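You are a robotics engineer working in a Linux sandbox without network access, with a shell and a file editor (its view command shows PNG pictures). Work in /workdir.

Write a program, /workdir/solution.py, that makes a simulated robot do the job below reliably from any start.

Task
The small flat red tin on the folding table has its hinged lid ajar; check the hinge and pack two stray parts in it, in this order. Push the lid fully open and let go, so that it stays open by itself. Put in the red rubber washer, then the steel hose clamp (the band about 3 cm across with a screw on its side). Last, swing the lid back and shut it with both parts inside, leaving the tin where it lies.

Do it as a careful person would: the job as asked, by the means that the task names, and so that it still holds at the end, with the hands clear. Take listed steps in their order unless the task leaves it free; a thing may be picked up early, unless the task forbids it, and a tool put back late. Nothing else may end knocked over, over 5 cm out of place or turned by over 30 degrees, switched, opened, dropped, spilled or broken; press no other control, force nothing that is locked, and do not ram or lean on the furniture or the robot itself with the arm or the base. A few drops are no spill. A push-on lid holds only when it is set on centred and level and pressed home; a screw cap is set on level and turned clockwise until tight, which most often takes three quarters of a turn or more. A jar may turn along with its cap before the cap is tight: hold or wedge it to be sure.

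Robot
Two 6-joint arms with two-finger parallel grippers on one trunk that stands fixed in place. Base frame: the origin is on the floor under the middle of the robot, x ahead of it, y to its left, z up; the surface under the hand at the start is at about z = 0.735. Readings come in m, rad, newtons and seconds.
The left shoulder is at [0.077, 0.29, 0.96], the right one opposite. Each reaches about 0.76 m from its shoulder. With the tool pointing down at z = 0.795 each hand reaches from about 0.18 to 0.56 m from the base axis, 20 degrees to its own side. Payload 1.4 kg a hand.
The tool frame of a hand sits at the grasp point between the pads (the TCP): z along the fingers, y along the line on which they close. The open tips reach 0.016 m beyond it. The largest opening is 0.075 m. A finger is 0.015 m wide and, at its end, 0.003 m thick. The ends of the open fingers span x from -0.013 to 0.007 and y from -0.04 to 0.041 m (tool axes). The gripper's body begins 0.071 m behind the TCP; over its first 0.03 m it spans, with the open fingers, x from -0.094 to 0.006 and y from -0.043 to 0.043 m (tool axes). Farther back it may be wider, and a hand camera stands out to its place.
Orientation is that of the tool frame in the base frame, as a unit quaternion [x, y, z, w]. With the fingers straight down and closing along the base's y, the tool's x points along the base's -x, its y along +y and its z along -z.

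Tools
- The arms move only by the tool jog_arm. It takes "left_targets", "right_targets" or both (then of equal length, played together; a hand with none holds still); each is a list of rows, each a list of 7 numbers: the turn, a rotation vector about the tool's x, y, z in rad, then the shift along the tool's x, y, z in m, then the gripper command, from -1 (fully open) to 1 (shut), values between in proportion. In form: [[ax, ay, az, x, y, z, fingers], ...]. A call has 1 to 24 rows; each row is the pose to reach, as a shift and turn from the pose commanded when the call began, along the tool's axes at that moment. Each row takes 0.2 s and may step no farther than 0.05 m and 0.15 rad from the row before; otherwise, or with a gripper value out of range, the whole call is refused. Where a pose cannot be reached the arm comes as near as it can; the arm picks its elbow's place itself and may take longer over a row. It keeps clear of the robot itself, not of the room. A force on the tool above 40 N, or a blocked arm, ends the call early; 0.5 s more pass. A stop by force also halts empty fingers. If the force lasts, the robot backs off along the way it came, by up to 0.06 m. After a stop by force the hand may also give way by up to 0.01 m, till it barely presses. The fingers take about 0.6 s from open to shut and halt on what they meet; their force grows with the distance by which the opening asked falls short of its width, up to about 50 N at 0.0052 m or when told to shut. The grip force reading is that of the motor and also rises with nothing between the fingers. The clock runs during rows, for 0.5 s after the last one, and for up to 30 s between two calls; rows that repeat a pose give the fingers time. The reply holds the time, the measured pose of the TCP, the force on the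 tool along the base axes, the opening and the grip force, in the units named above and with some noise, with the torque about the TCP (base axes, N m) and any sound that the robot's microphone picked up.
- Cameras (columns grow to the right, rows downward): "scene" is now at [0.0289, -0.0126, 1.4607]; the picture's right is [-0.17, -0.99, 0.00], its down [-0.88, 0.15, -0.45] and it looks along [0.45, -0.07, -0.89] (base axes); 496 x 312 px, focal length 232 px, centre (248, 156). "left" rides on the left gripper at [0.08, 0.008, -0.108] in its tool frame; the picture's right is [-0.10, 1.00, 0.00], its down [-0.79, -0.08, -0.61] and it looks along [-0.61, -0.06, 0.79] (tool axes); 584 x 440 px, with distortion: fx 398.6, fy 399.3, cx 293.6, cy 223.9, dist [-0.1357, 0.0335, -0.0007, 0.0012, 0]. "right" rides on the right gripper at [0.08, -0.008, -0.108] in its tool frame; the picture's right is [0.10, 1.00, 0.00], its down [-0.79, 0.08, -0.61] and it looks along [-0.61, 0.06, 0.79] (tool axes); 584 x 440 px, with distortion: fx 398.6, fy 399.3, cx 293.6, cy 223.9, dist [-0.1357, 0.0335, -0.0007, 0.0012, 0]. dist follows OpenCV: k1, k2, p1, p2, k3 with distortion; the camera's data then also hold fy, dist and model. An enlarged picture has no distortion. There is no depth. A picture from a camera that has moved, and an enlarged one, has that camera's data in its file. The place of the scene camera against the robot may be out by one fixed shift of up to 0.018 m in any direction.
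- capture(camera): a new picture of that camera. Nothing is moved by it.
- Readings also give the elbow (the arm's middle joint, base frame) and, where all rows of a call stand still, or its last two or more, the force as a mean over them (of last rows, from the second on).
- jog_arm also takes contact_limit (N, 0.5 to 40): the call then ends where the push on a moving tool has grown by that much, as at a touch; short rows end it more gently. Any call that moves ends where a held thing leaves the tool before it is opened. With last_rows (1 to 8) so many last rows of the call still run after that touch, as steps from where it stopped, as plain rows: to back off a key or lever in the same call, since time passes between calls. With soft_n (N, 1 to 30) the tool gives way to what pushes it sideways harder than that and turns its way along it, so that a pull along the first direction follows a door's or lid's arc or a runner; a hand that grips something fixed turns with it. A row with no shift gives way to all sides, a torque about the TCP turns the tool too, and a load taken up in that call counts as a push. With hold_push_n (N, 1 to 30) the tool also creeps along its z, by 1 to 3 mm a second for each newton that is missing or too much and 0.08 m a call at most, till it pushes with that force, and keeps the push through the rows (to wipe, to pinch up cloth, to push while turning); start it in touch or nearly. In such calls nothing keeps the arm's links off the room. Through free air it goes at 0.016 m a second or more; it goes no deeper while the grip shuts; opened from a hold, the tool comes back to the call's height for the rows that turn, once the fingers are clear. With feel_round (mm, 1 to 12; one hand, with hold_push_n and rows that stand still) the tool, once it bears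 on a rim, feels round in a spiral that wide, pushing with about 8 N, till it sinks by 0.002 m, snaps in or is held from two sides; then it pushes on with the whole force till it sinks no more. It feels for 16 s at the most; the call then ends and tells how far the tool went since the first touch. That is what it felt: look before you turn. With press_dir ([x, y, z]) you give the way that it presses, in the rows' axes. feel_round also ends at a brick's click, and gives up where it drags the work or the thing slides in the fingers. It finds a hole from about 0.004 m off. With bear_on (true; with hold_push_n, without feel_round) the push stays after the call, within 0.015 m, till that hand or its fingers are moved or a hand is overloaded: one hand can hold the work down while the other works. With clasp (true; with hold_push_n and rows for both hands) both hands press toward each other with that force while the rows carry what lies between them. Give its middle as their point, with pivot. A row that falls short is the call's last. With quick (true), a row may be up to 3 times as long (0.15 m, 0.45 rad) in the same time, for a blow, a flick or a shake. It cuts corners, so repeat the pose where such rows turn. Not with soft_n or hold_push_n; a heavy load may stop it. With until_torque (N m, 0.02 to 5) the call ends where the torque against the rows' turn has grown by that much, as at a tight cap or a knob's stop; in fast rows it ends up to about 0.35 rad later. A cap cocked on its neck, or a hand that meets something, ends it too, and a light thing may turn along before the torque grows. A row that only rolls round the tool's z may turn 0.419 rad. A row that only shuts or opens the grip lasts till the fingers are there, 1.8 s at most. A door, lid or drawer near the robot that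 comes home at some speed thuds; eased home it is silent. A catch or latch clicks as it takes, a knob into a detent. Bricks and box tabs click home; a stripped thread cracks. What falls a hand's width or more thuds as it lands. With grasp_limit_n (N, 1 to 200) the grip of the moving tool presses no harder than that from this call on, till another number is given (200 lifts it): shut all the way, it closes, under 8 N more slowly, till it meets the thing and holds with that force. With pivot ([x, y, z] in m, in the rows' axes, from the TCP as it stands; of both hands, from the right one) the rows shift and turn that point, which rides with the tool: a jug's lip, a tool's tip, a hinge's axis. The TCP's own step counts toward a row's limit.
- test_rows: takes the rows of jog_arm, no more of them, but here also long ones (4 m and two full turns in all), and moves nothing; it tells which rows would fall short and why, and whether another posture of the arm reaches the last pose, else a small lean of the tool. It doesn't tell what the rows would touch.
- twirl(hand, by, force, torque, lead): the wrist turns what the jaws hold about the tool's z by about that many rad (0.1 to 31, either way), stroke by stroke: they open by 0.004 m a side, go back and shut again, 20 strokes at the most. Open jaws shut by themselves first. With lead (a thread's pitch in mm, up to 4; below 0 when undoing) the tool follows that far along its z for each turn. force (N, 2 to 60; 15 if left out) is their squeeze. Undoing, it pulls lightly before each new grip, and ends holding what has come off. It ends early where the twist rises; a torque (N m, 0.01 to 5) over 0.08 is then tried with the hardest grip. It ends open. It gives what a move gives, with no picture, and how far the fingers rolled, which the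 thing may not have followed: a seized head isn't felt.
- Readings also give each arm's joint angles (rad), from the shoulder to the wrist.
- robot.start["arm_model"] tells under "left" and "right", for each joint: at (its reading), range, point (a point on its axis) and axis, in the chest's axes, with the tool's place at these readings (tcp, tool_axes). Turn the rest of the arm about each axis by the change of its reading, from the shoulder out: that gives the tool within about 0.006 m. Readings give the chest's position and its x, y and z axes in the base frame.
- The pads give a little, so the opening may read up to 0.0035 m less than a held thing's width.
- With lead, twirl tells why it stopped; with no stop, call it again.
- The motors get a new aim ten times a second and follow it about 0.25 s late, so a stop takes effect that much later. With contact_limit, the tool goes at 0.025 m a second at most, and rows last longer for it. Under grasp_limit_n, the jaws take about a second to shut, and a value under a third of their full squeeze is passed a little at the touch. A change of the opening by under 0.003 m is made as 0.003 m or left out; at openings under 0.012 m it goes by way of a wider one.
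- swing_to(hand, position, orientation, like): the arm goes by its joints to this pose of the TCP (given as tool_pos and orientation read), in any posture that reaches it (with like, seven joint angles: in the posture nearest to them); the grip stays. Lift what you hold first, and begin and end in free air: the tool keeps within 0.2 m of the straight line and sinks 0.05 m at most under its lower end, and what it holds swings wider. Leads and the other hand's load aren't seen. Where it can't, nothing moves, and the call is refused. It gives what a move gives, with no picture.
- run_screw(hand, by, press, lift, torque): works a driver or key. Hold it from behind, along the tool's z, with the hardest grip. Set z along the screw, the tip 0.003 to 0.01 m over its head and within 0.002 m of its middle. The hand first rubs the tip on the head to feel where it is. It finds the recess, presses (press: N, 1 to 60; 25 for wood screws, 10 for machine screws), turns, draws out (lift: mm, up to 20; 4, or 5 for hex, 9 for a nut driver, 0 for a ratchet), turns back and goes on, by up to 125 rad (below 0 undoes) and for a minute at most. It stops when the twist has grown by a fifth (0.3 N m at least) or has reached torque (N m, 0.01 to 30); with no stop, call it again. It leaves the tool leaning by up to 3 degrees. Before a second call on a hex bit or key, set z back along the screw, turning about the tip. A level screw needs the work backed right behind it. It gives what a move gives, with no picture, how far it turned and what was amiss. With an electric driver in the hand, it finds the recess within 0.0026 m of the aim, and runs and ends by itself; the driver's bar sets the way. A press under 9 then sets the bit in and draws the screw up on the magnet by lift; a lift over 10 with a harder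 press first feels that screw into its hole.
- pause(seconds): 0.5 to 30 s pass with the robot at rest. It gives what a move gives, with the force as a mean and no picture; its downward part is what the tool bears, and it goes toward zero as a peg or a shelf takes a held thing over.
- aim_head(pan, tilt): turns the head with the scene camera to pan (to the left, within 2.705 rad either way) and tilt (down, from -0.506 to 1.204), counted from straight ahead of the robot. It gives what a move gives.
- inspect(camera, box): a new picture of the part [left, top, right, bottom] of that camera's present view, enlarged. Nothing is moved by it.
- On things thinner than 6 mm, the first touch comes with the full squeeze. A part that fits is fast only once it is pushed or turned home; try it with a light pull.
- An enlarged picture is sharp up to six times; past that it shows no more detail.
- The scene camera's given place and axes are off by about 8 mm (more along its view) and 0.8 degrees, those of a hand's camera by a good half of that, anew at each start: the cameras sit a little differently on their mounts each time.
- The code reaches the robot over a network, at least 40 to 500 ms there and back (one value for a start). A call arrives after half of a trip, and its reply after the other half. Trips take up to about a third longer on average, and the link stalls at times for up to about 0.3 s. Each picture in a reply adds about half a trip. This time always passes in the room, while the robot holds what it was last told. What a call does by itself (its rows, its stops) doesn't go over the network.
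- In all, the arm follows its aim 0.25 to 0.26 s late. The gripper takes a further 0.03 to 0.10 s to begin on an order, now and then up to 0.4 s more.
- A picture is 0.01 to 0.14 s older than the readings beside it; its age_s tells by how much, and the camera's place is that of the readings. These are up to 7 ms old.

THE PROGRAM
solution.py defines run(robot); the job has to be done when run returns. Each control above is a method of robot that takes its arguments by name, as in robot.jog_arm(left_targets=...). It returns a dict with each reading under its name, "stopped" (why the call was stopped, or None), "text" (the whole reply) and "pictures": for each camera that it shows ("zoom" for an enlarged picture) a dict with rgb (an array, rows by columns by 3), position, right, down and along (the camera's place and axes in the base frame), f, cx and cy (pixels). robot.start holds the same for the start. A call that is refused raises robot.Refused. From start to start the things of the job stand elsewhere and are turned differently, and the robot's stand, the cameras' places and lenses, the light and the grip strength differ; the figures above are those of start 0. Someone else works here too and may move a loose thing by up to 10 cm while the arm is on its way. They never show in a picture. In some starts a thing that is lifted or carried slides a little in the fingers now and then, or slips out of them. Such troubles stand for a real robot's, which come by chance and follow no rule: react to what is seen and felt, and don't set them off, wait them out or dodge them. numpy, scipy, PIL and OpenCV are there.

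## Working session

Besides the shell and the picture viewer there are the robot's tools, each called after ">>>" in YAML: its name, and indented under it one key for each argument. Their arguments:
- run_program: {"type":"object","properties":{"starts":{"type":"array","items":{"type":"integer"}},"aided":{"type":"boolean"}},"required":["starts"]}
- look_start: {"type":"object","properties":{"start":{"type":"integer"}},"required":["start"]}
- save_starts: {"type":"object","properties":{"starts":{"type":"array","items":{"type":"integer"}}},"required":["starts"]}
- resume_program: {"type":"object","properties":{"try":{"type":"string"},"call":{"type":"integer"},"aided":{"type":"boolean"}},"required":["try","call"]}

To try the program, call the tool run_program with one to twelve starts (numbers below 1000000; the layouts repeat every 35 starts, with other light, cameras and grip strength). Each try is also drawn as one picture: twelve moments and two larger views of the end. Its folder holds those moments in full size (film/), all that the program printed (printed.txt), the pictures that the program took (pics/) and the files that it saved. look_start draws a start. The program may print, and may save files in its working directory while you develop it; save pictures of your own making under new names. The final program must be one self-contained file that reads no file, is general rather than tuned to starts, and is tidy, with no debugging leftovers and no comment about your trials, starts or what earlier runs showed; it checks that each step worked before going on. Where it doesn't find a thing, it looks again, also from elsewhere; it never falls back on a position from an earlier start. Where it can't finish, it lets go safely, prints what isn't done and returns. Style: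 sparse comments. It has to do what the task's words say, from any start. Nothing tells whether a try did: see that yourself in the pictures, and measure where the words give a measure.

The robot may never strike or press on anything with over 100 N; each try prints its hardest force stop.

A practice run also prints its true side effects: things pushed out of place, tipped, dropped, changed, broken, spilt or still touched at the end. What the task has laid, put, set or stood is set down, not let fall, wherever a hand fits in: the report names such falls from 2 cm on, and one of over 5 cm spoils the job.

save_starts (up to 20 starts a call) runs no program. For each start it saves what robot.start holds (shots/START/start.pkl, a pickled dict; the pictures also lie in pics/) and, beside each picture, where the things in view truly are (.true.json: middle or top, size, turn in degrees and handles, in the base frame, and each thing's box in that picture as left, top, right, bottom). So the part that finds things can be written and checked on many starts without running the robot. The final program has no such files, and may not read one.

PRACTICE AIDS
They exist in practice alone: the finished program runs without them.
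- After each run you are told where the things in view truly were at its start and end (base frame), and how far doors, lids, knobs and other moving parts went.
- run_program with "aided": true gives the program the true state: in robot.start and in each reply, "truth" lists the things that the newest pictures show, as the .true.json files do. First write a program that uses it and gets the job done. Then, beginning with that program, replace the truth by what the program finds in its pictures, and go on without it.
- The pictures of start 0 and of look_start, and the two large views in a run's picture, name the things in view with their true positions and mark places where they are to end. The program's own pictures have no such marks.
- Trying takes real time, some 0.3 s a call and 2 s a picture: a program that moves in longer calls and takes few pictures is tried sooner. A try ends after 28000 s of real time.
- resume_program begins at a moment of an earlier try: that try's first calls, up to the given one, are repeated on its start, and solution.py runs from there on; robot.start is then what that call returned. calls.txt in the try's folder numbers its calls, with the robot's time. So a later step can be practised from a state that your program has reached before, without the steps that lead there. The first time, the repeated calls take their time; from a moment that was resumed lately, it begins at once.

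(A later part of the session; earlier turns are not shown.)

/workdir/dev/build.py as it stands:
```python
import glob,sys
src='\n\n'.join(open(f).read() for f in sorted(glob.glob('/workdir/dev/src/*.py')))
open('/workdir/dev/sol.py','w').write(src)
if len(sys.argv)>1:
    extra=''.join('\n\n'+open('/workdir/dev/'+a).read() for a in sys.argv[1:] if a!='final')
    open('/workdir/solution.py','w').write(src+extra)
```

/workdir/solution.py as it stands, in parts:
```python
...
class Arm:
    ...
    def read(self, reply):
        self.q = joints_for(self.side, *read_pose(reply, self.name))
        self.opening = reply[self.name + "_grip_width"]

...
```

```bash
cd /workdir; cat dev/src/06_job.py
```

```text
# ---------------------------------------------------------------- the job

class Job:
    OPEN_ENOUGH, HALF_SHUT, SHUT_ENOUGH = 126 * DEG, 55 * DEG, 2.5 * DEG
    NEAR_TILES = list(product([0.33, 0.52], [-0.1, 0.17]))
    FAR_TILES = [(0.33, 0.4), (0.52, 0.4), (0.7, 0.25), (0.7, -0.05), (0.42, -0.35)]

    def __init__(self, robot):
        self.robot, self.model, self.ground = robot, Model(robot.start), Ground()
        self.arms = {name: Arm(robot, self.model, name) for name in SIDES}
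        self.parts = [Part("washer", red=True, bore=0.0028, radius=0.0105, reach=0.0105, height=0.006, jaws=0.039),
                      Part("hose clamp", red=False, bore=0.011, radius=0.012, reach=0.019, height=0.009, jaws=0.047)]
        self.head, self.random, self.failures = None, np.random.default_rng(0), 0
        self.calibrated = self.opened = self.shut = False

    # ------------------------------------------------------------ looking

    def picture(self, camera, box=None):
        """A picture, with the places marked that the arms hide in it."""
        if box is None:
            view = View.of(camera, self.robot.capture(camera=camera)["pictures"][camera])
        else:
            view = View.of(camera, self.robot.inspect(camera=camera, box=box)["pictures"]["zoom"])
        seen, hidden = self.model.corrected(view), np.zeros(view.rgb.shape[:2], np.uint8)
        for arm in self.arms.values():
            faces = np.vstack([finger_points(arm.opening), finger_points(arm.opening, outside=False)])
            fingers = seen.project(placed(faces, *arm.pose))
            for finger in (fingers[0::2], fingers[1::2]) if seen.depth(arm.pose[0]) > 0.05 else ():
                cv2.fillConvexPoly(hidden, cv2.convexHull(np.int32(finger)), 1)
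            for ball, radius in zip(self.model.balls(arm.name, arm.q)[5:], BALL_RADII[5:]):
                if arm.name != camera and seen.depth(ball) > radius:
                    size = seen.lens[0, 0] * radius / seen.depth(ball)
                    cv2.circle(hidden, tuple(map(int, seen.project(ball))), int(size), 1, -1)
        view.hidden = cv2.dilate(hidden, np.ones((15, 15), np.uint8)) > 0
        return view

    def close_up(self, view, spot, width):
        """A new, enlarged picture of the part of a view that is about that wide at a spot."""
        seen = self.model.corrected(view)
        size = np.array(seen.rgb.shape[1::-1])
        half = size * np.clip(seen.lens[0, 0] * width / seen.depth(spot) / size[0], 0.1, 1) / 2
        middle = np.clip(seen.project(spot), half, size - half)
        return self.picture(view.camera, [int(v) for v in np.r_[middle - half, middle + half]])

    def tin_close_up(self, width=0.3):
        return self.close_up(self.head, self.model.tin.origin + 0.02 * UP, width)

    def viewpoint(self, arm, spot, distance, roll, lean, sway=0.0):
        """The reachable posture nearest to these angles from which the hand camera sees the spot beyond the fingers."""
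        out = (spot - shoulder(arm.side)) * [1, 1, 0]
        angles = np.array(list(product(np.arange(-100, 101, 10), np.arange(-20, 51, 10), [sway / 2, sway])))
        leans = Rotation.from_euler("XYZ", angles[:, ::-1] * [1, -1, 1], True).as_matrix()
        R = turn(UP * np.arctan2(out[1], out[0])) @ leans @ DOWN
        q = arm.joints(spot - R @ (self.model.mounts[arm.name][0] + distance * np.array([-0.37, 0, 0.93])), R)
        lowest = (self.model.balls(arm.name, q)[..., 2] - BALL_RADII).min(-1) - TABLE
        lacking = np.maximum(0.05 - joint_room(q), 0) + np.maximum(0.115 - lowest, 0)
        return q[np.argmin(norm((angles - [roll, lean, sway]) * [1, 2, 1]) + 1e4 * lacking)]

    def park(self):
        for arm in sorted(self.arms.values(), key=lambda arm: -arm.pose[0][2]):
            arm.travel(PARKED)

    def find_tin(self):
        lids = np.array([0, 25, 45, 65, 90, 110, 130]) * DEG
        for pan in (0.1, -0.35, 0.55):
            self.robot.aim_head(pan=pan, tilt=1.05)
            self.head = self.picture("scene")
            spot = np.array([0.42 * np.cos(pan - 0.1), 0.42 * np.sin(pan - 0.1), TABLE])
            if self.model.search_tin(self.close_up(self.head, spot, 0.7), lids):
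                self.model.doubt_tin(0.005, 3 * DEG, 5 * DEG)
                if self.model.track_tin(self.tin_close_up()):
                    return
        raise Failed("the tin was not found")

    def check_tin(self):
        """Measure the tin and its lid anew, with the arms out of the way."""
        self.park()
        self.model.doubt_tin(0.005, 3 * DEG, 60 * DEG)
        if self.model.track_tin(self.tin_close_up()) < 0.8:
            self.find_tin()

    def confirm_tin(self, arm):
        """Measure the tin from a hand that is about to touch it, and make sure that it still is where it was."""
        before, model = self.model.tin, self.model
        model.doubt_tin(0.003, 1 * DEG, 1 * DEG)
        if not model.track_tin(self.picture(arm.name)):
            view = self.tin_close_up(0.4)
            if not model.track_tin(view) and not any(other.engaged for other in self.arms.values() if other is not arm):
                model = deepcopy(model)
                if model.search_tin(view, [before.lid]) < 0.75:
                    return
        if norm(model.tin.world(BODY_POINTS) - before.world(BODY_POINTS)).max() > 0.012:
            raise Failed("the tin has moved")

    def calibrate(self):
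        self.model.forget()
        self.park()
        self.find_tin()
        for arm in self.arms.values():
            views, fits = [], 0
            for distance, *angles in [(0.34, 0, 10, 0), (0.29, 60, 10, 0), (0.29, -60, 10, 0), (0.29, 0, 0, 25),
                                      (0.29, 0, 30, -25), (0.3, 30, 20, 15), (0.3, -30, 20, -15)]:
                arm.travel(self.viewpoint(arm, self.model.tin.origin + 0.02 * UP, distance, *angles), 0.115)
                views.append(self.picture(arm.name))
                fits += self.model.track_tin(views[-1]) > 0
                if fits == 5:
                    break
            self.model.learn_mount(views)
            before = self.model.tin
            self.check_tin()
            if fits < 3 or norm(self.model.tin.corners() - before.corners()).max() > 0.008:
                raise Failed(f"the {arm.name} hand's camera did not see the tin where the head sees it")
        self.calibrated = True

    def rounds_of_views(self):
        """Calibrated views of the table, each with its middle: first from the head, then from the hands, behind the tin."""
        for tiles in (self.NEAR_TILES + [self.model.tin.origin[:2]], self.FAR_TILES):
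            middles = [np.r_[tile, TABLE] for tile in tiles]
            views = [self.model.corrected(self.close_up(self.head, middle, 0.37)) for middle in middles]
            for view in views:
                self.ground.add(view, self.model.tin)
            yield zip(views, middles)
        origin = self.model.tin.origin
        for arm, (ahead, roll) in product(self.arms.values(), [(0.07, 70), (0.07, -70), (-0.04, 0)]):
            middle = origin + [ahead, -0.04 * arm.side, 0]
            arm.travel(self.viewpoint(arm, middle, 0.29, roll, 0), 0.115)
            view = self.model.corrected(self.picture(arm.name))
            arm.travel(PARKED)
            yield [(view, middle)]

    def merit(self, part, score, place):
        """A sighting's score, raised where the part is expected; 0 in clutter, or where the tin would hide it."""
        tin = self.model.tin
        inside = beyond_wall(tin.local(place)) < 0
        hidden = tin.lid < 100 * DEG if inside else self.ground.at(self.ground.clutter, place) < 0.002
        expected = part.place is not None and norm((place - part.place)[:2]) < 0.012
        return 0.0 if hidden else score - 0.15 * part.red + 0.12 * expected

    def find_parts(self):
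        """Map the table and find both parts, looking from more places till they are plain to see."""
        found = [[(0.0, np.full(3, -1.0 - k), 0.0)] for k in range(len(self.parts))]
        for views in self.rounds_of_views():
            for (view, middle), (part, known) in product(views, zip(self.parts, found)):
                known += sightings(view, part, middle, 0.19)
            self.ground.classify()
            rated = [[(self.merit(part, score, place), place, facing) for score, place, facing in known]
                     for part, known in zip(self.parts, found)]
            best = max((pair for pair in product(*rated) if norm(pair[0][1] - pair[1][1]) > 0.016),
                       key=lambda pair: pair[0][0] + pair[1][0])
            if min(merit for merit, *_ in best) > 0.52:
                break
        for part, (merit, place, facing) in zip(self.parts, best):
            if merit > 0.42:
                part.packed = beyond_wall(self.model.tin.local(place)) < 0
                part.place, part.facing = place + TIN_FLOOR * UP * part.packed, facing
            elif not part.packed:
                raise Failed(f"the {part.name} was not found")
        self.ground.classify(self.parts)

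    def look_closely(self, arm, part):
        view = self.model.corrected(self.close_up(self.picture(arm.name), part.place, 0.11))
        for score, place, _ in sightings(view, part, part.place, 0.02):
            if score > 0.35 and norm(place - part.place) < 0.013:
                part.place = place
                return
        raise Failed(f"the {part.name} is not where it was")

    # ------------------------------------------------------------ the lid

    def hold_tin(self, arm, plan, hold):
        p, R, _ = plan.resting(hold)
        arm.line_up(p + 0.01 * UP, R, 0)
        self.confirm_tin(arm)
        p, R, _ = plan.resting(hold)
        arm.go_in(p + 0.01 * UP, R)
        arm.glide(p + 0.005 * UP, R, 0.003)
        arm.press(p, R, 4.5)
        if norm(arm.pose[0] - p) > 0.007:
            raise Failed("the hand did not come to rest on the tin")

    def push_lid(self, arm, plan, push):
        arm.line_up(*plan.touching(push, plan.first, LEAD_IN)[:2], 0)
        self.confirm_tin(arm)
        arm.go_in(*plan.touching(push, plan.first, LEAD_IN)[:2])
        end = plan.last + 3 * DEG * plan.opening
        easing = np.linspace(1, 0, int(abs(end - plan.first) / (2.3 * DEG)) + 4) ** 1.6
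        steps = [(plan.first, 0.008), (plan.first, 0.004), *((end + (plan.first - end) * share, 0) for share in easing)]
        p, R, _ = map(np.array, zip(*[plan.touching(push, *step) for step in steps]))
        arm.follow(arm.joints(p, R), pressing=True)
        if plan.last == 0:
            arm.press(p[-1], R[-1], 4.0)
        arm.glide(*plan.touching(push, end, 0.016)[:2], 0.006)
        arm.back_off()
        arm.travel(PARKED)

    def swing_lid(self, last):
        plan = LidPlan(self.model, self.ground, [part for part in self.parts if part.packed], last, self.random)
        cost, pusher, push, holder, hold = plan.best()
        if cost > 20:
            raise Failed("there is no room for the hands at the lid")
        if holder:
            self.hold_tin(self.arms[holder], plan, hold)
        self.push_lid(self.arms[pusher], plan, push)
        if holder:
            self.arms[holder].back_off(lift=0.01)

    # ------------------------------------------------------------ the parts

    def check_grip(self, arm, part):
        if not 2 * part.radius - 0.006 < arm.opening < 2 * part.reach + 0.003:
            raise Failed(f"the {part.name} is not in the fingers")

    def carry(self, part, spots):
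        """Take a part to the best of these (spot, cost) pairs and set it down there."""
        plan = CarryPlan(self.model, self.ground, part, [other for other in self.parts if other is not part])
        jitter = min(self.failures, 3) * self.random.uniform(size=plan.YAWS.shape)
        cost, name, R, (last, last_R), spot = plan.best(spots, jitter)
        if cost > 20:
            raise Failed(f"no hand can reach the {part.name}")
        arm, tin = self.arms[name], self.model.tin
        p = plan.grasping(part.place, R)
        arm.line_up(p, R, part.jaws)
        arm.glide(p - LOOK_FROM * R[:, 2], R)
        self.look_closely(arm, part)
        self.confirm_tin(arm)
        p = plan.grasping(part.place, R)
        arm.go_in(p - 0.014 * R[:, 2], R)
        arm.press(p, R, 1.6)
        too_high = np.clip(arm.pose[0][2] - p[2], 0, 0.004) * UP
        way = plan.way(name, (p, R), (last, last_R))[1]
        try:
            arm.set_opening(0, grasp_limit_n=18)
            self.check_grip(arm, part)
            part.packed = False
            arm.follow(way)
            self.check_grip(arm, part)
            self.confirm_tin(arm)
            shift = self.model.tin.world(tin.local(spot)) - spot
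            arm.go_in(last + shift + 0.012 * UP, last_R)
            arm.glide(last + shift + too_high + 0.003 * UP, last_R, 0.004)
            self.check_grip(arm, part)
        except (Failed, self.robot.Refused):
            self.put_back(arm, part, way, p + too_high, R)
            raise
        arm.set_opening(arm.opening + 0.012)
        part.place, part.packed = spot + shift, beyond_wall(tin.local(spot)) < 0
        arm.back_off()

    def put_back(self, arm, part, way, p, R):
        if arm.opening > 0.006 and norm(arm.pose[0] - p) > 0.008:
            arm.follow(arm.route(arm.q, way[norm(way - arm.q).argmin()::-1]))
            arm.glide(p + 0.002 * UP, R, 0.004)
        if arm.opening > 0.006:
            arm.set_opening(max(part.jaws, arm.opening + 0.008))

    def pack(self, part):
        self.carry(part, [(self.model.tin.world(np.array([x, y, TIN_FLOOR])), 10 * abs(abs(x) - 0.024))
                          for x, y in product([-0.034, -0.024, -0.01, 0.01, 0.024, 0.034], [-0.008, 0.002])])

    def beside_lid(self, place):
        """How far a place lies outside the patch where the open lid would keep a hand from it."""
        x, y, _ = np.moveaxis(self.model.tin.local(place), -1, 0)
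        return np.maximum(np.abs(x) - TIN_HALF[0] - 0.03, np.abs(y - TIN_HALF[1] - 0.036) - 0.036)

    def move_aside(self, part):
        """Take a part to a bare spot nearby that the open lid does not hang over."""
        tin = self.model.tin
        spots = tin.world(np.array(list(product(np.arange(-0.15, 0.16, 0.015), np.arange(-0.12, 0.19, 0.015), [0]))))
        free = np.min([self.ground.at(self.ground.bare, spots) + 0.005, self.ground.clearance(spots),
                       beyond_wall(tin.local(spots)) - 0.015, *(other.distance(spots) for other in self.parts if other is not part)], 0)
        cost = shortfall(free, 0.02, 0.045) + shortfall(self.beside_lid(spots), 0.01, 0.04) + 10 * norm(spots - part.place)
        self.carry(part, [(spots[i], cost[i]) for i in cost.argsort()[:8]])

    # ------------------------------------------------------------ the order of work

    def step(self):
        """See how things stand, and do what is due next."""
        if not self.calibrated:
            self.calibrate()
        self.check_tin()
        lid = self.model.tin.lid
        self.opened |= lid > self.OPEN_ENOUGH
        if lid > 100 * DEG or not all(part.packed for part in self.parts):
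            self.find_parts()
        washer, clamp = self.parts
        loose = [part for part in self.parts if not part.packed]
        covered = [part for part in loose if self.beside_lid(part.place) < 0]
        if not loose and lid < self.SHUT_ENOUGH:
            self.shut = True
        elif not loose:
            self.swing_lid(self.HALF_SHUT if lid > 70 * DEG else 0)
        elif covered and lid > 100 * DEG:
            self.swing_lid(self.HALF_SHUT)
        elif covered:
            self.move_aside(covered[0])
        elif lid < self.OPEN_ENOUGH:
            self.swing_lid(FULLY_OPEN)
        elif clamp.packed:
            self.move_aside(clamp)
        else:
            self.pack(loose[0])

    def retreat(self):
        for arm in sorted(self.arms.values(), key=lambda arm: -arm.pose[0][2]):
            with suppress(Failed, self.robot.Refused):
                if arm.engaged:
                    arm.back_off(lift=0.003)
                arm.travel(PARKED)

    def undone(self):
        steps = [("open the lid", self.opened), *((f"put in the {part.name}", part.packed) for part in self.parts),
                 ("shut the lid", self.shut)]
        return [step for step, done in steps if not done]


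def run(robot):
    job = Job(robot)
    for _ in range(24):
        try:
            job.step()
        except (Failed, robot.Refused, ValueError, cv2.error) as reason:
            print(f"Backing off: {reason}")
            job.failures += 1
            job.retreat()
        if job.shut or job.failures == 10:
            break
    job.retreat()
    print("Not done: " + ", ".join(job.undone()) if job.undone() else "Done: both parts are in the tin and its lid is shut.")
```

```bash
cd /workdir/dev; python build.py hook.py; python -c "import ast;ast.parse(open('/workdir/solution.py').read())"; ls ../runs | tail -5
```

```text
021_start2
021_start27
021_start4
021_start48
021_start6
```

>>> run_program:
  starts: [48]
  aided: true

```text
start 48: the program ran to its end; ended at 298 s after 169 calls; force stops 0; side effects: none; picture: runs/022_start48/film.png
truly, at the start (base frame, m): red tin lid middle [0.366, -0.024, 0.781], turned to 44.7 degrees (shut 0.0, open 130.0); new washer middle [0.311, 0.155, 0.738], turned 109.0 degrees; hose clamp tin middle [0.369, -0.035, 0.744], turned 15.0 degrees; hose clamp middle [0.374, 0.194, 0.739], turned -71.0 degrees; rubber eraser block middle [0.365, -0.166, 0.747], turned -10.0 degrees; rubber stopper middle [0.363, -0.199, 0.746], turned 0.0 degrees; square key middle [0.386, -0.184, 0.742], turned -101.0 degrees; dark nut middle [0.398, -0.183, 0.741], turned 0.0 degrees; steel coupler middle [0.402, -0.202, 0.744], turned 0.0 degrees; flux brush middle [0.427, -0.145, 0.741], turned 3.0 degrees; brass slug middle [0.414, -0.185, 0.741], turned 0.0 degrees; carpenter pencil middle [0.429, -0.175, 0.741], turned -18.0 degrees; large socket middle [0.449, -0.201, 0.748], turned 0.0 degrees; yellow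 pencil middle [0.512, -0.141, 0.744], turned -177.0 degrees; green cap middle [0.374, -0.319, 0.744], turned 0.0 degrees; pocket screwdriver middle [0.433, -0.307, 0.744], turned -4.0 degrees
truly, at the end (base frame, m): red tin lid middle [0.369, -0.034, 0.755], turned to -0.0 degrees (shut 0.0, open 130.0); hose clamp tin middle [0.369, -0.034, 0.744], turned 14.0 degrees; left tool box latch middle [0.307, -0.484, 0.924], turned to 84.0 degrees (shut 0.0, open 100.0); screw packet middle [0.419, -0.454, 0.825], turned 4.0 degrees; parts dish middle [0.422, -0.465, 0.83], turned 1.0 degrees; cotter pin middle [0.439, -0.48, 0.822], turned 13.0 degrees; green cap middle [0.374, -0.319, 0.744], turned 0.0 degrees; bright nut middle [0.362, -0.339, 0.741], turned 0.0 degrees; bagged brass nuts middle [0.428, -0.522, 0.825], turned 1.0 degrees; pocket screwdriver middle [0.433, -0.307, 0.744], turned -4.0 degrees; rubber stopper middle [0.363, -0.199, 0.746], turned 0.0 degrees; steel spacer middle [0.447, -0.325, 0.741], turned 0.0 degrees; steel ferrule middle [0.445, -0.296, 0.742], turned 0.0 degrees; steel coupler middle [0.402, -0.202, 0.744], turned 0.0 degrees; rivet sachet middle [0.537, -0.475, 0.845], turned -98.0 degrees; putty tub lid middle [0.538, -0.471, 0.841], turned 0.0 degrees
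truly, parts that move: red tin lid turns from 0 (shut) to 130 (open) degrees: 44.7 at the start, -0 to 130 on the way, -0 at the end; left tool box latch turns from 0 (shut) to 100 (open) degrees: 84 at the start, 84 to 84 on the way, 84 at the end; large roller wheel turns from 0 (shut) to 360 (open) degrees: 0.7 at the start, 0.7 to 0.7 on the way, 0.7 at the end
Done: both parts are in the tin and its lid is shut.
t 297 cpu 49 calls 170
```

```bash
cd /workdir; cut -c1-220 runs/022_start48/log.txt
```

```text
   fit scene [0.93, 0.67, 0.93, 0.8, 0.75, 0.93] (0.3611 -0.0301 yaw 14.3 lid 43.6)
   fit scene [1.0, 1.0] (0.3599 -0.0326 yaw 14.4 lid 44.2)
   fit left [0.93] (0.3685 -0.0413 yaw 14.0 lid 44.3)
   fit left [1.0] (0.3627 -0.0315 yaw 14.4 lid 44.2)
   fit left [1.0] (0.3625 -0.0328 yaw 14.5 lid 44.3)
   fit left [0.93] (0.3624 -0.0317 yaw 14.3 lid 44.3)
   fit left [1.0] (0.3626 -0.0333 yaw 14.4 lid 44.7)
   fit scene [1.0, 1.0] (0.3619 -0.0331 yaw 14.4 lid 44.5)
check t=28 call 18 (0.3619 -0.0331 yaw 14.4 lid 44.5) TRUE (0.3690 -0.0350 yaw 14.5 lid 44.7) n [ -9 198   3] t0 h [ 62 221   4] t0
   fit right [0.97] (0.3573 -0.0328 yaw 14.3 lid 44.4)
   fit right [0.95] (0.3580 -0.0312 yaw 14.3 lid 44.2)
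   fit right [0.99] (0.3580 -0.0305 yaw 14.3 lid 44.2)
   fit right [0.88] (0.3583 -0.0311 yaw 14.6 lid 44.2)
   fit right [0.92] (0.3580 -0.0314 yaw 14.6 lid 44.3)
   fit scene [0.99, 0.99] (0.3589 -0.0309 yaw 14.6 lid 44.3)
check t=50 call 30 (0.3589 -0.0309 yaw 14.6 lid 44.3) TRUE (0.3690 -0.0350 yaw 14.5 lid 44.7) n [ -9 198   3] t0 h [ 62 221   4] t0
   fit scene [0.99, 0.99] (0.3587 -0.0310 yaw 14.6 lid 44.3)
check t=50 call 31 (0.3587 -0.0310 yaw 14.6 lid 44.3) TRUE (0.3690 -0.0350 yaw 14.5 lid 44.7) n [ -9 198   3] t0 h [ 62 221   4] t0
  found washer  [(0.64, 0.79, (-7, 199))] rival [(0.2, 0.35, (129, -47)), (0.16, 0.31, (128, -46))]
  found hose clamp  [(0.61, 0.61, (64, 225))] rival [(0.57, 0.57, (-10, 200)), (0.49, 0.49, (262, 30))]
lidplan 44->130 c2.3 P r [-3  1] lean20@ -49 x@ 141 H l [-45 -38] lean34@ 175 x@  80
  grip left (0,) 0.0 45.8
   fit left [0.94] (0.3603 -0.0313 yaw 14.7 lid 44.8)
  settle left 41 [[3.6, 5.8, -2.6], [0.3, 2.9, -3.5], [0.4, 1.2, -2.7], [0.0, 0.5, 0.1]]
  press left 4.5 [ 0.1  0.6 -1.2] (0.3690 -0.0350 yaw 14.5 lid 44.7) n [ -9 198   3] t0 h [ 62 221   4] t0
  grip right (0,) 0.0 43.5
   fit right [1.0] (0.3575 -0.0309 yaw 14.9 lid 44.3)
  settle right 50 [[-0.6, 0.2, -5.6], [-2.6, -1.3, -4.3], [-1.6, -0.6, -4.0], [1.0, 0.7, 2.6], [1.5, 0.3, 2.1]]
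   fit scene [0.93, 0.93] (0.3584 -0.0307 yaw 14.5 lid 129.7)
check t=118 call 64 (0.3584 -0.0307 yaw 14.5 lid 129.7) TRUE (0.3690 -0.0350 yaw 14.5 lid 130.0) n [ -9 198   3] t0 h [ 62 221   4] t0
  found washer  [(0.77, 0.8, (-8, 198))] rival [(0.2, 0.35, (128, -47)), (0.2, 0.35, (130, -47))]
  found hose clamp  [(0.73, 0.61, (63, 224))] rival [(0.56, 0.56, (-11, 199)), (0.48, 0.48, (262, 30))]
carry washer c1.7 left z [ 0.  0. -1.] y [0.94 0.34 0.  ] [0.98 0.17 0.  ] to [24.  2.  4.]
  grip left (0.039,) 0.0389 0.0
  close look washer [(np.float32(0.87), [-4.5, 1.0])]
   fit left [0.0, 0.0] (0.3584 -0.0307 yaw 14.5 lid 129.7)
   fit scene [0.88, 0.88] (0.3587 -0.0305 yaw 14.6 lid 129.3)
  press left 1.6 [-1.8  1.2 -0.6] (0.3690 -0.0350 yaw 14.5 lid 130.0) n [ -9 198   3] t0 h [ 62 221   4] t0
  grip left (0,) 0.0192 12.0
   fit left [0.94, 0.94] (0.3574 -0.0304 yaw 14.9 lid 129.9)
  settle left 85 [[-1.3, -0.1, -0.5], [-1.7, 2.4, -3.0], [0.1, 0.6, -1.3], [0.4, -0.5, -1.2], [-1.0, 0.5, 0.7]]
  grip left (0.0312,) 0.0312 0.1
   fit scene [0.93, 0.93] (0.3582 -0.0305 yaw 14.6 lid 129.7)
check t=161 call 94 (0.3582 -0.0305 yaw 14.6 lid 129.7) TRUE (0.3690 -0.0350 yaw 14.5 lid 130.0) n [23  2  7] t0 h [ 62 221   4] t0
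  found washer packed [(0.75, 0.78, (26, 0))] rival [(0.19, 0.34, (128, -47)), (0.12, 0.27, (88, 72))]
  found hose clamp  [(0.72, 0.6, (63, 224))] rival [(0.49, 0.49, (261, 30)), (0.47, 0.47, (261, 30))]
carry hose clamp c2.0 left z [ 0.  0. -1.] y [0.87 0.5  0.  ] [0.94 0.34 0.  ] to [-24.   2.   4.]
  grip left (0.047,) 0.047 0.1
  close look hose clamp [(np.float64(0.64), [-4.5, 0.5]), (np.float64(0.3), [10.5, 28.0])]
   fit left [0.0, 0.0] (0.3582 -0.0305 yaw 14.6 lid 129.7)
   fit scene [0.9, 0.9] (0.3584 -0.0305 yaw 14.6 lid 129.5)
  settle left 107 [[-0.1, -0.2, -1.3], [-0.6, -0.0, -1.1], [-1.8, 0.4, -0.6], [3.6, -1.4, 1.8], [2.9, -1.6, 1.1]]
  press left 1.6 [-2.7  0.1 -0.4] (0.3690 -0.0350 yaw 14.5 lid 130.0) n [23  2  7] t0 h [ 62 221   4] t0
  grip left (0,) 0.0235 15.5
   fit left [0.92, 0.92] (0.3570 -0.0310 yaw 14.8 lid 129.7)
  grip left (0.035500000000000004,) 0.0355 0.2
   fit scene [0.93, 0.93] (0.3578 -0.0308 yaw 14.6 lid 129.7)
check t=203 call 123 (0.3578 -0.0308 yaw 14.6 lid 129.7) TRUE (0.3690 -0.0350 yaw 14.5 lid 130.0) n [23  2  7] t0 h [-25   0   8] t0
  found washer packed [(0.75, 0.78, (26, 1))] rival [(0.49, 0.64, (-22, 1)), (0.46, 0.61, (-21, 1))]
  found hose clamp packed [(0.91, 0.79, (-23, 2))] rival [(0.51, 0.51, (261, 30)), (0.49, 0.49, (261, 30))]
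lidplan 130->55 c1.4 P l [6 7] lean39@  60 x@-118 H r [-13 -34] lean29@-124 x@ 153
  grip right (0,) 0.0 43.5
   fit right [1.0, 1.0] (0.3584 -0.0305 yaw 14.8 lid 129.6)
  press right 4.5 [-1.5 -0.5 -1.7] (0.3690 -0.0350 yaw 14.5 lid 130.0) n [23  2  7] t0 h [-25   0   8] t0
  grip left (0,) 0.0 0.1
   fit left [0.99, 0.99] (0.3568 -0.0315 yaw 14.7 lid 129.7)
   fit scene [1.0, 1.0] (0.3570 -0.0299 yaw 14.5 lid 54.5)
check t=264 call 151 (0.3570 -0.0299 yaw 14.5 lid 54.5) TRUE (0.3690 -0.0340 yaw 14.5 lid 55.1) n [23  1  7] t0 h [-25  -1   8] t0
lidplan 54->0 c0.0 P l [0 0] lean36@ 136 x@  72 H -
  grip left (0,) 0.0 0.0
   fit left [1.0] (0.3588 -0.0307 yaw 14.3 lid 54.9)
  settle left 155 [[0.4, 4.3, -3.5], [1.3, -2.4, 1.2], [1.9, 0.5, 1.0], [0.7, 0.1, 0.5]]
  !! call 160 heard: thud
  press left 4.0 [-1.2 -0.1 -1.4] (0.3690 -0.0340 yaw 14.5 lid -0.0) n [23  1  7] t0 h [-25  -1   8] t0
   fit scene [0.72, 0.72] (0.3580 -0.0308 yaw 14.5 lid 0.0)
   fit scene [0.91, 0.91, 0.91, 0.92, 0.92, 0.9] (0.3602 -0.0312 yaw 14.6 lid 0.0)
   fit scene [0.73, 0.73] (0.3582 -0.0310 yaw 14.6 lid 0.0)
check t=297 call 169 (0.3582 -0.0310 yaw 14.6 lid 0.0) TRUE (0.3690 -0.0340 yaw 14.5 lid -0.0) n [23  1  7] t0 h [-25  -1   8] t0
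```

>>> run_program:
  starts: [6,27,2,12,13,8,9,10]
  aided: true

```text
start 6: the program ran to its end; ended at 334 s after 165 calls; force stops 0; side effects: none; picture: runs/023_start6/film.png
truly, at the start (base frame, m): red tin lid middle [0.401, -0.094, 0.781], turned to 44.7 degrees (shut 0.0, open 130.0); new washer middle [0.295, -0.003, 0.738], turned 70.0 degrees; hose clamp tin middle [0.403, -0.105, 0.744], turned 9.0 degrees; hose clamp middle [0.313, 0.045, 0.739], turned -112.0 degrees; rubber eraser block middle [0.365, -0.216, 0.747], turned -10.0 degrees; rubber stopper middle [0.363, -0.249, 0.746], turned 0.0 degrees; square key middle [0.386, -0.234, 0.742], turned -101.0 degrees; steel coupler middle [0.402, -0.252, 0.744], turned 0.0 degrees; dark nut middle [0.398, -0.233, 0.741], turned 0.0 degrees; brass slug middle [0.414, -0.235, 0.741], turned 0.0 degrees; carpenter pencil middle [0.429, -0.225, 0.741], turned -18.0 degrees; large socket middle [0.449, -0.251, 0.748], turned 0.0 degrees; rubber washer middle [0.43, -0.25, 0.74], turned 0.0 degrees; flux brush middle [0.427, -0.195, 0.741], turned 3.0 degrees; pocket screwdriver middle [0.433, -0.357, 0.744], turned -4.0 degrees; green cap middle [0.374, -0.369, 0.744], turned 0.0 degrees
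truly, at the end (base frame, m): red tin lid middle [0.403, -0.104, 0.755], turned to -0.0 degrees (shut 0.0, open 130.0); hose clamp tin middle [0.403, -0.104, 0.744], turned 9.0 degrees; left tool box latch middle [0.307, -0.535, 0.924], turned to 84.0 degrees (shut 0.0, open 100.0); screw packet middle [0.419, -0.504, 0.825], turned 4.0 degrees; green cap middle [0.374, -0.369, 0.744], turned 0.0 degrees; parts dish middle [0.422, -0.515, 0.83], turned 1.0 degrees; rubber stopper middle [0.363, -0.249, 0.746], turned 0.0 degrees; pocket screwdriver middle [0.433, -0.357, 0.744], turned -4.0 degrees; rubber eraser block middle [0.365, -0.216, 0.747], turned -10.0 degrees; steel coupler middle [0.402, -0.252, 0.744], turned 0.0 degrees; square key middle [0.386, -0.234, 0.742], turned -101.0 degrees; cotter pin middle [0.439, -0.53, 0.822], turned 13.0 degrees; dark nut middle [0.398, -0.233, 0.741], turned 0.0 degrees; steel ferrule middle [0.445, -0.346, 0.742], turned 0.0 degrees; brass slug middle [0.414, -0.235, 0.741], turned 0.0 degrees; steel spacer middle [0.447, -0.375, 0.741], turned 0.0 degrees
truly, parts that move: red tin lid turns from 0 (shut) to 130 (open) degrees: 44.7 at the start, -0 to 130 on the way, -0 at the end; left tool box latch turns from 0 (shut) to 100 (open) degrees: 84 at the start, 84 to 84 on the way, 84 at the end; large roller wheel turns from 0 (shut) to 360 (open) degrees: 0.7 at the start, 0.7 to 0.7 on the way, 0.7 at the end
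Done: both parts are in the tin and its lid is shut.
t 334 cpu 48 calls 166

start 27: the program ran to its end; ended at 369 s after 192 calls; force stops 0; side effects: none; picture: runs/023_start27/film.png
truly, at the start (base frame, m): red tin lid middle [0.421, -0.011, 0.781], turned to 44.7 degrees (shut 0.0, open 130.0); new washer middle [0.472, 0.152, 0.738], turned 155.0 degrees; hose clamp tin middle [0.415, -0.021, 0.744], turned -31.0 degrees; hose clamp middle [0.552, -0.025, 0.739], turned 137.0 degrees; rubber eraser block middle [0.465, -0.166, 0.747], turned -10.0 degrees; rubber stopper middle [0.463, -0.199, 0.746], turned 0.0 degrees; square key middle [0.486, -0.184, 0.742], turned -101.0 degrees; dark nut middle [0.498, -0.183, 0.741], turned 0.0 degrees; steel coupler middle [0.502, -0.202, 0.744], turned 0.0 degrees; brass slug middle [0.514, -0.185, 0.741], turned 0.0 degrees; flux brush middle [0.527, -0.145, 0.741], turned 3.0 degrees; carpenter pencil middle [0.529, -0.175, 0.741], turned -18.0 degrees; rubber washer middle [0.53, -0.2, 0.74], turned 0.0 degrees; large socket middle [0.549, -0.201, 0.748], turned 0.0 degrees; green cap middle [0.474, -0.319, 0.744], turned 0.0 degrees; pocket screwdriver middle [0.533, -0.307, 0.744], turned -4.0 degrees
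truly, at the end (base frame, m): red tin lid middle [0.42, -0.018, 0.755], turned to -0.0 degrees (shut 0.0, open 130.0); new washer middle [0.401, 0.001, 0.742], turned 129.0 degrees; hose clamp tin middle [0.42, -0.018, 0.744], turned -37.0 degrees; hose clamp middle [0.434, -0.033, 0.743], turned 77.0 degrees; left tool box latch middle [0.407, -0.484, 0.924], turned to 84.0 degrees (shut 0.0, open 100.0); parts dish middle [0.522, -0.465, 0.83], turned 1.0 degrees; green cap middle [0.474, -0.319, 0.744], turned 0.0 degrees; rubber stopper middle [0.463, -0.199, 0.746], turned 0.0 degrees; pocket screwdriver middle [0.533, -0.307, 0.744], turned -4.0 degrees; bagged brass nuts middle [0.528, -0.522, 0.825], turned 1.0 degrees; rubber eraser block middle [0.465, -0.166, 0.747], turned -10.0 degrees; steel coupler middle [0.502, -0.202, 0.744], turned 0.0 degrees; square key middle [0.486, -0.184, 0.742], turned -101.0 degrees; steel ferrule middle [0.545, -0.296, 0.742], turned 0.0 degrees; dark nut middle [0.498, -0.183, 0.741], turned 0.0 degrees; brass slug middle [0.514, -0.185, 0.741], turned 0.0 degrees
truly, parts that move: red tin lid turns from 0 (shut) to 130 (open) degrees: 44.7 at the start, -0 to 130 on the way, -0 at the end; left tool box latch turns from 0 (shut) to 100 (open) degrees: 84 at the start, 84 to 84 on the way, 84 at the end; large roller wheel turns from 0 (shut) to 360 (open) degrees: 0.7 at the start, 0.7 to 0.7 on the way, 0.7 at the end
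Backing off: the hose clamp is not where it was
Done: both parts are in the tin and its lid is shut.
t 369 cpu 60 calls 193

start 2: the program ran to its end; ended at 357 s after 200 calls; force stops 0; side effects: none; picture: runs/023_start2/film.png
truly, at the start (base frame, m): red tin lid middle [0.426, -0.123, 0.781], turned to 45.0 degrees (shut 0.0, open 130.0); new washer middle [0.371, -0.042, 0.738], turned -16.0 degrees; hose clamp tin middle [0.425, -0.134, 0.744], turned -5.0 degrees; hose clamp middle [0.481, 0.033, 0.739], turned 89.0 degrees; rubber eraser block middle [0.415, -0.216, 0.747], turned -10.0 degrees; rubber stopper middle [0.413, -0.249, 0.746], turned 0.0 degrees; square key middle [0.436, -0.234, 0.742], turned -101.0 degrees; dark nut middle [0.448, -0.233, 0.741], turned 0.0 degrees; steel coupler middle [0.452, -0.252, 0.744], turned 0.0 degrees; brass slug middle [0.464, -0.235, 0.741], turned 0.0 degrees; carpenter pencil middle [0.479, -0.225, 0.741], turned -18.0 degrees; flux brush middle [0.477, -0.195, 0.741], turned 3.0 degrees; rubber washer middle [0.48, -0.25, 0.74], turned 0.0 degrees; large socket middle [0.499, -0.251, 0.748], turned 0.0 degrees; green cap middle [0.424, -0.369, 0.744], turned 0.0 degrees; pocket screwdriver middle [0.483, -0.357, 0.744], turned -4.0 degrees
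truly, at the end (base frame, m): red tin lid middle [0.426, -0.134, 0.755], turned to -0.0 degrees (shut 0.0, open 130.0); new washer middle [0.403, -0.141, 0.742], turned -28.0 degrees; hose clamp tin middle [0.426, -0.134, 0.744], turned -5.0 degrees; hose clamp middle [0.448, -0.133, 0.743], turned 99.0 degrees; left tool box latch middle [0.357, -0.535, 0.924], turned to 84.0 degrees (shut 0.0, open 100.0); green cap middle [0.424, -0.369, 0.744], turned 0.0 degrees; rubber stopper middle [0.413, -0.249, 0.746], turned 0.0 degrees; parts dish middle [0.472, -0.515, 0.83], turned 1.0 degrees; rubber eraser block middle [0.415, -0.216, 0.747], turned -10.0 degrees; pocket screwdriver middle [0.483, -0.357, 0.744], turned -4.0 degrees; steel coupler middle [0.452, -0.252, 0.744], turned 0.0 degrees; square key middle [0.436, -0.234, 0.742], turned -101.0 degrees; dark nut middle [0.448, -0.233, 0.741], turned 0.0 degrees; brass slug middle [0.464, -0.235, 0.741], turned 0.0 degrees; steel ferrule middle [0.495, -0.346, 0.742], turned 0.0 degrees; rubber washer middle [0.48, -0.25, 0.74], turned 0.0 degrees
truly, parts that move: red tin lid turns from 0 (shut) to 130 (open) degrees: 45 at the start, -0 to 130 on the way, -0 at the end; large roller wheel turns from 0 (shut) to 360 (open) degrees: 0.7 at the start, 0.7 to 0.7 on the way, 0.7 at the end; left tool box latch turns from 0 (shut) to 100 (open) degrees: 84 at the start, 84 to 84 on the way, 84 at the end
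Done: both parts are in the tin and its lid is shut.
t 357 cpu 55 calls 201

start 12: the program ran to its end; ended at 374 s after 203 calls; force stops 0; side effects: none; picture: runs/023_start12/film.png
truly, at the start (base frame, m): red tin lid middle [0.426, -0.123, 0.781], turned to 45.0 degrees (shut 0.0, open 130.0); new washer middle [0.435, -0.049, 0.738], turned -51.0 degrees; hose clamp tin middle [0.425, -0.134, 0.744], turned -5.0 degrees; hose clamp middle [0.355, 0.125, 0.739], turned 138.0 degrees; rubber stopper middle [0.413, -0.249, 0.746], turned 0.0 degrees; rubber eraser block middle [0.415, -0.216, 0.747], turned -10.0 degrees; square key middle [0.436, -0.234, 0.742], turned -101.0 degrees; steel coupler middle [0.452, -0.252, 0.744], turned 0.0 degrees; dark nut middle [0.448, -0.233, 0.741], turned 0.0 degrees; brass slug middle [0.464, -0.235, 0.741], turned 0.0 degrees; left tool box latch middle [0.357, -0.535, 0.924], turned to 84.0 degrees (shut 0.0, open 100.0); green cap middle [0.424, -0.369, 0.744], turned 0.0 degrees; carpenter pencil middle [0.479, -0.225, 0.741], turned -18.0 degrees; rubber washer middle [0.48, -0.25, 0.74], turned 0.0 degrees; flux brush middle [0.477, -0.195, 0.741], turned 3.0 degrees; large socket middle [0.499, -0.251, 0.748], turned 0.0 degrees
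truly, at the end (base frame, m): red tin lid middle [0.426, -0.134, 0.755], turned to -0.0 degrees (shut 0.0, open 130.0); new washer middle [0.4, -0.138, 0.742], turned -73.0 degrees; hose clamp tin middle [0.426, -0.134, 0.744], turned -5.0 degrees; hose clamp middle [0.452, -0.133, 0.743], turned 112.0 degrees; left tool box latch middle [0.357, -0.535, 0.924], turned to 84.0 degrees (shut 0.0, open 100.0); green cap middle [0.424, -0.369, 0.744], turned 0.0 degrees; rubber stopper middle [0.413, -0.249, 0.746], turned 0.0 degrees; parts dish middle [0.472, -0.515, 0.83], turned 1.0 degrees; rubber eraser block middle [0.415, -0.216, 0.747], turned -10.0 degrees; pocket screwdriver middle [0.483, -0.357, 0.744], turned -4.0 degrees; steel coupler middle [0.452, -0.252, 0.744], turned 0.0 degrees; square key middle [0.436, -0.234, 0.742], turned -101.0 degrees; dark nut middle [0.448, -0.233, 0.741], turned 0.0 degrees; brass slug middle [0.464, -0.235, 0.741], turned 0.0 degrees; steel ferrule middle [0.495, -0.346, 0.742], turned 0.0 degrees; rubber washer middle [0.48, -0.25, 0.74], turned 0.0 degrees
truly, parts that move: red tin lid turns from 0 (shut) to 130 (open) degrees: 45 at the start, -0 to 130 on the way, -0 at the end; left tool box latch turns from 0 (shut) to 100 (open) degrees: 84 at the start, 84 to 84 on the way, 84 at the end; large roller wheel turns from 0 (shut) to 360 (open) degrees: 0.7 at the start, 0.7 to 0.7 on the way, 0.7 at the end
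Done: both parts are in the tin and its lid is shut.
t 374 cpu 55 calls 204

start 13: the program ran to its end; ended at 356 s after 169 calls; force stops 0; side effects: none; picture: runs/023_start13/film.png
truly, at the start (base frame, m): red tin lid middle [0.366, -0.024, 0.781], turned to 44.7 degrees (shut 0.0, open 130.0); new washer middle [0.311, 0.155, 0.738], turned 109.0 degrees; hose clamp tin middle [0.369, -0.035, 0.744], turned 15.0 degrees; hose clamp middle [0.374, 0.194, 0.739], turned -71.0 degrees; flapper chain middle [0.465, 0.088, 0.738], turned -90.0 degrees; toilet flapper middle [0.538, 0.09, 0.754], turned -23.0 degrees; bagged supply tube middle [0.545, 0.259, 0.745], turned -2.0 degrees; large roller wheel middle [0.553, 0.044, 0.747], turned to 0.7 degrees (shut 0.0, open 360.0); rubber eraser block middle [0.365, -0.166, 0.747], turned -10.0 degrees; rubber stopper middle [0.363, -0.199, 0.746], turned 0.0 degrees; square key middle [0.386, -0.184, 0.742], turned -101.0 degrees; dark nut middle [0.398, -0.183, 0.741], turned 0.0 degrees; steel coupler middle [0.402, -0.202, 0.744], turned 0.0 degrees; brass slug middle [0.414, -0.185, 0.741], turned 0.0 degrees; flux brush middle [0.427, -0.145, 0.741], turned 3.0 degrees; carpenter pencil middle [0.429, -0.175, 0.741], turned -18.0 degrees
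truly, at the end (base frame, m): red tin lid middle [0.369, -0.034, 0.755], turned to -0.0 degrees (shut 0.0, open 130.0); new washer middle [0.392, -0.03, 0.742], turned 99.0 degrees; hose clamp tin middle [0.369, -0.034, 0.744], turned 14.0 degrees; hose clamp middle [0.345, -0.042, 0.743], turned -70.0 degrees; left tool box latch middle [0.307, -0.484, 0.924], turned to 84.0 degrees (shut 0.0, open 100.0); screw packet middle [0.419, -0.454, 0.825], turned 4.0 degrees; parts dish middle [0.422, -0.465, 0.83], turned 1.0 degrees; cotter pin middle [0.439, -0.48, 0.822], turned 13.0 degrees; green cap middle [0.374, -0.319, 0.744], turned 0.0 degrees; bright nut middle [0.362, -0.339, 0.741], turned 0.0 degrees; bagged brass nuts middle [0.428, -0.522, 0.825], turned 1.0 degrees; pocket screwdriver middle [0.433, -0.307, 0.744], turned -4.0 degrees; rubber stopper middle [0.363, -0.199, 0.746], turned 0.0 degrees; steel spacer middle [0.447, -0.325, 0.741], turned 0.0 degrees; steel ferrule middle [0.445, -0.296, 0.742], turned 0.0 degrees; steel coupler middle [0.402, -0.202, 0.744], turned 0.0 degrees
truly, parts that move: red tin lid turns from 0 (shut) to 130 (open) degrees: 44.7 at the start, -0 to 130 on the way, -0 at the end; large roller wheel turns from 0 (shut) to 360 (open) degrees: 0.7 at the start, 0.7 to 0.7 on the way, 0.7 at the end; left tool box latch turns from 0 (shut) to 100 (open) degrees: 84 at the start, 84 to 84 on the way, 84 at the end
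Done: both parts are in the tin and its lid is shut.
t 354 cpu 52 calls 170

start 8: the program ran to its end; ended at 352 s after 165 calls; force stops 0; side effects: none; picture: runs/023_start8/film.png
truly, at the start (base frame, m): red tin lid middle [0.446, -0.047, 0.781], turned to 44.7 degrees (shut 0.0, open 130.0); new washer middle [0.314, 0.222, 0.738], turned 16.0 degrees; hose clamp tin middle [0.447, -0.059, 0.744], turned 5.0 degrees; hose clamp middle [0.454, 0.121, 0.739], turned 66.0 degrees; rubber eraser block middle [0.415, -0.166, 0.747], turned -10.0 degrees; rubber stopper middle [0.413, -0.199, 0.746], turned 0.0 degrees; flapper chain middle [0.515, 0.088, 0.738], turned -90.0 degrees; square key middle [0.436, -0.184, 0.742], turned -101.0 degrees; dark nut middle [0.448, -0.183, 0.741], turned 0.0 degrees; steel coupler middle [0.452, -0.202, 0.744], turned 0.0 degrees; brass slug middle [0.464, -0.185, 0.741], turned 0.0 degrees; flux brush middle [0.477, -0.145, 0.741], turned 3.0 degrees; carpenter pencil middle [0.479, -0.175, 0.741], turned -18.0 degrees; rubber washer middle [0.48, -0.2, 0.74], turned 0.0 degrees; large socket middle [0.499, -0.201, 0.748], turned 0.0 degrees; toilet flapper middle [0.588, 0.09, 0.754], turned -23.0 degrees
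truly, at the end (base frame, m): red tin lid middle [0.448, -0.059, 0.755], turned to -0.0 degrees (shut 0.0, open 130.0); new washer middle [0.422, -0.06, 0.742], turned -14.0 degrees; hose clamp tin middle [0.448, -0.059, 0.744], turned 6.0 degrees; hose clamp middle [0.471, -0.053, 0.743], turned 84.0 degrees; left tool box latch middle [0.357, -0.485, 0.924], turned to 84.0 degrees (shut 0.0, open 100.0); parts dish middle [0.472, -0.465, 0.83], turned 1.0 degrees; green cap middle [0.424, -0.319, 0.744], turned 0.0 degrees; pocket screwdriver middle [0.483, -0.307, 0.744], turned -4.0 degrees; bagged brass nuts middle [0.478, -0.522, 0.825], turned 1.0 degrees; rubber stopper middle [0.413, -0.199, 0.746], turned 0.0 degrees; rubber eraser block middle [0.415, -0.166, 0.747], turned -10.0 degrees; steel ferrule middle [0.495, -0.296, 0.742], turned 0.0 degrees; steel coupler middle [0.452, -0.202, 0.744], turned 0.0 degrees; steel spacer middle [0.497, -0.325, 0.741], turned 0.0 degrees; square key middle [0.436, -0.184, 0.742], turned -101.0 degrees; dark nut middle [0.448, -0.183, 0.741], turned 0.0 degrees
truly, parts that move: red tin lid turns from 0 (shut) to 130 (open) degrees: 44.7 at the start, -0 to 130 on the way, -0 at the end; left tool box latch turns from 0 (shut) to 100 (open) degrees: 84 at the start, 84 to 84 on the way, 84 at the end; large roller wheel turns from 0 (shut) to 360 (open) degrees: 0.7 at the start, 0.7 to 0.7 on the way, 0.7 at the end
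Done: both parts are in the tin and its lid is shut.
t 352 cpu 50 calls 166

start 9: the program ran to its end; ended at 301 s after 167 calls; force stops 0; side effects: none; picture: runs/023_start9/film.png
truly, at the start (base frame, m): red tin lid middle [0.462, -0.022, 0.781], turned to 44.7 degrees (shut 0.0, open 130.0); new washer middle [0.397, 0.109, 0.738], turned 175.0 degrees; hose clamp tin middle [0.458, -0.033, 0.744], turned -19.0 degrees; hose clamp middle [0.314, 0.132, 0.739], turned -39.0 degrees; rubber eraser block middle [0.415, -0.166, 0.747], turned -10.0 degrees; rubber stopper middle [0.413, -0.199, 0.746], turned 0.0 degrees; square key middle [0.436, -0.184, 0.742], turned -101.0 degrees; dark nut middle [0.448, -0.183, 0.741], turned 0.0 degrees; steel coupler middle [0.452, -0.202, 0.744], turned 0.0 degrees; brass slug middle [0.464, -0.185, 0.741], turned 0.0 degrees; flux brush middle [0.477, -0.145, 0.741], turned 3.0 degrees; carpenter pencil middle [0.479, -0.175, 0.741], turned -18.0 degrees; rubber washer middle [0.48, -0.2, 0.74], turned 0.0 degrees; large socket middle [0.499, -0.201, 0.748], turned 0.0 degrees; green cap middle [0.424, -0.319, 0.744], turned 0.0 degrees; pocket screwdriver middle [0.483, -0.307, 0.744], turned -4.0 degrees
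truly, at the end (base frame, m): red tin lid middle [0.458, -0.034, 0.755], turned to -0.0 degrees (shut 0.0, open 130.0); new washer middle [0.435, -0.03, 0.742], turned 150.0 degrees; hose clamp tin middle [0.458, -0.034, 0.744], turned -17.0 degrees; hose clamp middle [0.477, -0.054, 0.743], turned -109.0 degrees; left tool box latch middle [0.357, -0.485, 0.924], turned to 84.0 degrees (shut 0.0, open 100.0); parts dish middle [0.472, -0.465, 0.83], turned 1.0 degrees; green cap middle [0.424, -0.319, 0.744], turned 0.0 degrees; bagged brass nuts middle [0.478, -0.522, 0.825], turned 1.0 degrees; pocket screwdriver middle [0.483, -0.307, 0.744], turned -4.0 degrees; rubber stopper middle [0.413, -0.199, 0.746], turned 0.0 degrees; steel spacer middle [0.497, -0.325, 0.741], turned 0.0 degrees; steel ferrule middle [0.495, -0.296, 0.742], turned 0.0 degrees; steel coupler middle [0.452, -0.202, 0.744], turned 0.0 degrees; rubber eraser block middle [0.415, -0.166, 0.747], turned -10.0 degrees; square key middle [0.436, -0.184, 0.742], turned -101.0 degrees; dark nut middle [0.448, -0.183, 0.741], turned 0.0 degrees
truly, parts that move: red tin lid turns from 0 (shut) to 130 (open) degrees: 44.7 at the start, -0 to 130 on the way, -0 at the end; left tool box latch turns from 0 (shut) to 100 (open) degrees: 84 at the start, 84 to 84 on the way, 84 at the end; large roller wheel turns from 0 (shut) to 360 (open) degrees: 0.7 at the start, 0.7 to 0.7 on the way, 0.7 at the end
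Done: both parts are in the tin and its lid is shut.
t 301 cpu 51 calls 168

start 10: the program ran to its end; ended at 316 s after 172 calls; force stops 0; side effects: none; picture: runs/023_start10/film.png
truly, at the start (base frame, m): red tin lid middle [0.338, -0.044, 0.781], turned to 44.7 degrees (shut 0.0, open 130.0); new washer middle [0.295, 0.074, 0.738], turned -18.0 degrees; hose clamp tin middle [0.331, -0.035, 0.744], turned -142.0 degrees; hose clamp middle [0.368, 0.132, 0.739], turned -64.0 degrees; flapper chain middle [0.465, 0.088, 0.738], turned -90.0 degrees; rubber eraser block middle [0.365, -0.166, 0.747], turned -10.0 degrees; rubber stopper middle [0.363, -0.199, 0.746], turned 0.0 degrees; square key middle [0.386, -0.184, 0.742], turned -101.0 degrees; dark nut middle [0.398, -0.183, 0.741], turned 0.0 degrees; steel coupler middle [0.402, -0.202, 0.744], turned 0.0 degrees; toilet flapper middle [0.538, 0.09, 0.754], turned -23.0 degrees; brass slug middle [0.414, -0.185, 0.741], turned 0.0 degrees; flux brush middle [0.427, -0.145, 0.741], turned 3.0 degrees; carpenter pencil middle [0.429, -0.175, 0.741], turned -18.0 degrees; rubber washer middle [0.43, -0.2, 0.74], turned 0.0 degrees; large socket middle [0.449, -0.201, 0.748], turned 0.0 degrees
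truly, at the end (base frame, m): red tin lid middle [0.33, -0.038, 0.755], turned to -0.0 degrees (shut 0.0, open 130.0); new washer middle [0.354, -0.025, 0.742], turned -28.0 degrees; hose clamp tin middle [0.33, -0.038, 0.744], turned -142.0 degrees; hose clamp middle [0.31, -0.05, 0.743], turned -62.0 degrees; left tool box latch middle [0.307, -0.485, 0.924], turned to 84.0 degrees (shut 0.0, open 100.0); screw packet middle [0.419, -0.454, 0.825], turned 4.0 degrees; parts dish middle [0.422, -0.465, 0.83], turned 1.0 degrees; cotter pin middle [0.439, -0.48, 0.822], turned 13.0 degrees; bright nut middle [0.362, -0.339, 0.741], turned 0.0 degrees; green cap middle [0.374, -0.319, 0.744], turned 0.0 degrees; bagged brass nuts middle [0.428, -0.522, 0.825], turned 1.0 degrees; pocket screwdriver middle [0.433, -0.307, 0.744], turned -4.0 degrees; rubber stopper middle [0.363, -0.199, 0.746], turned 0.0 degrees; steel spacer middle [0.447, -0.325, 0.741], turned 0.0 degrees; steel ferrule middle [0.445, -0.296, 0.742], turned 0.0 degrees; steel coupler middle [0.402, -0.202, 0.744], turned 0.0 degrees
truly, parts that move: red tin lid turns from 0 (shut) to 130 (open) degrees: 44.7 at the start, -0 to 130 on the way, -0 at the end; large roller wheel turns from 0 (shut) to 360 (open) degrees: 0.7 at the start, 0.7 to 0.7 on the way, 0.7 at the end; left tool box latch turns from 0 (shut) to 100 (open) degrees: 84 at the start, 84 to 84 on the way, 84 at the end
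Backing off: the hose clamp is not where it was
Done: both parts are in the tin and its lid is shut.
t 315 cpu 56 calls 173
```

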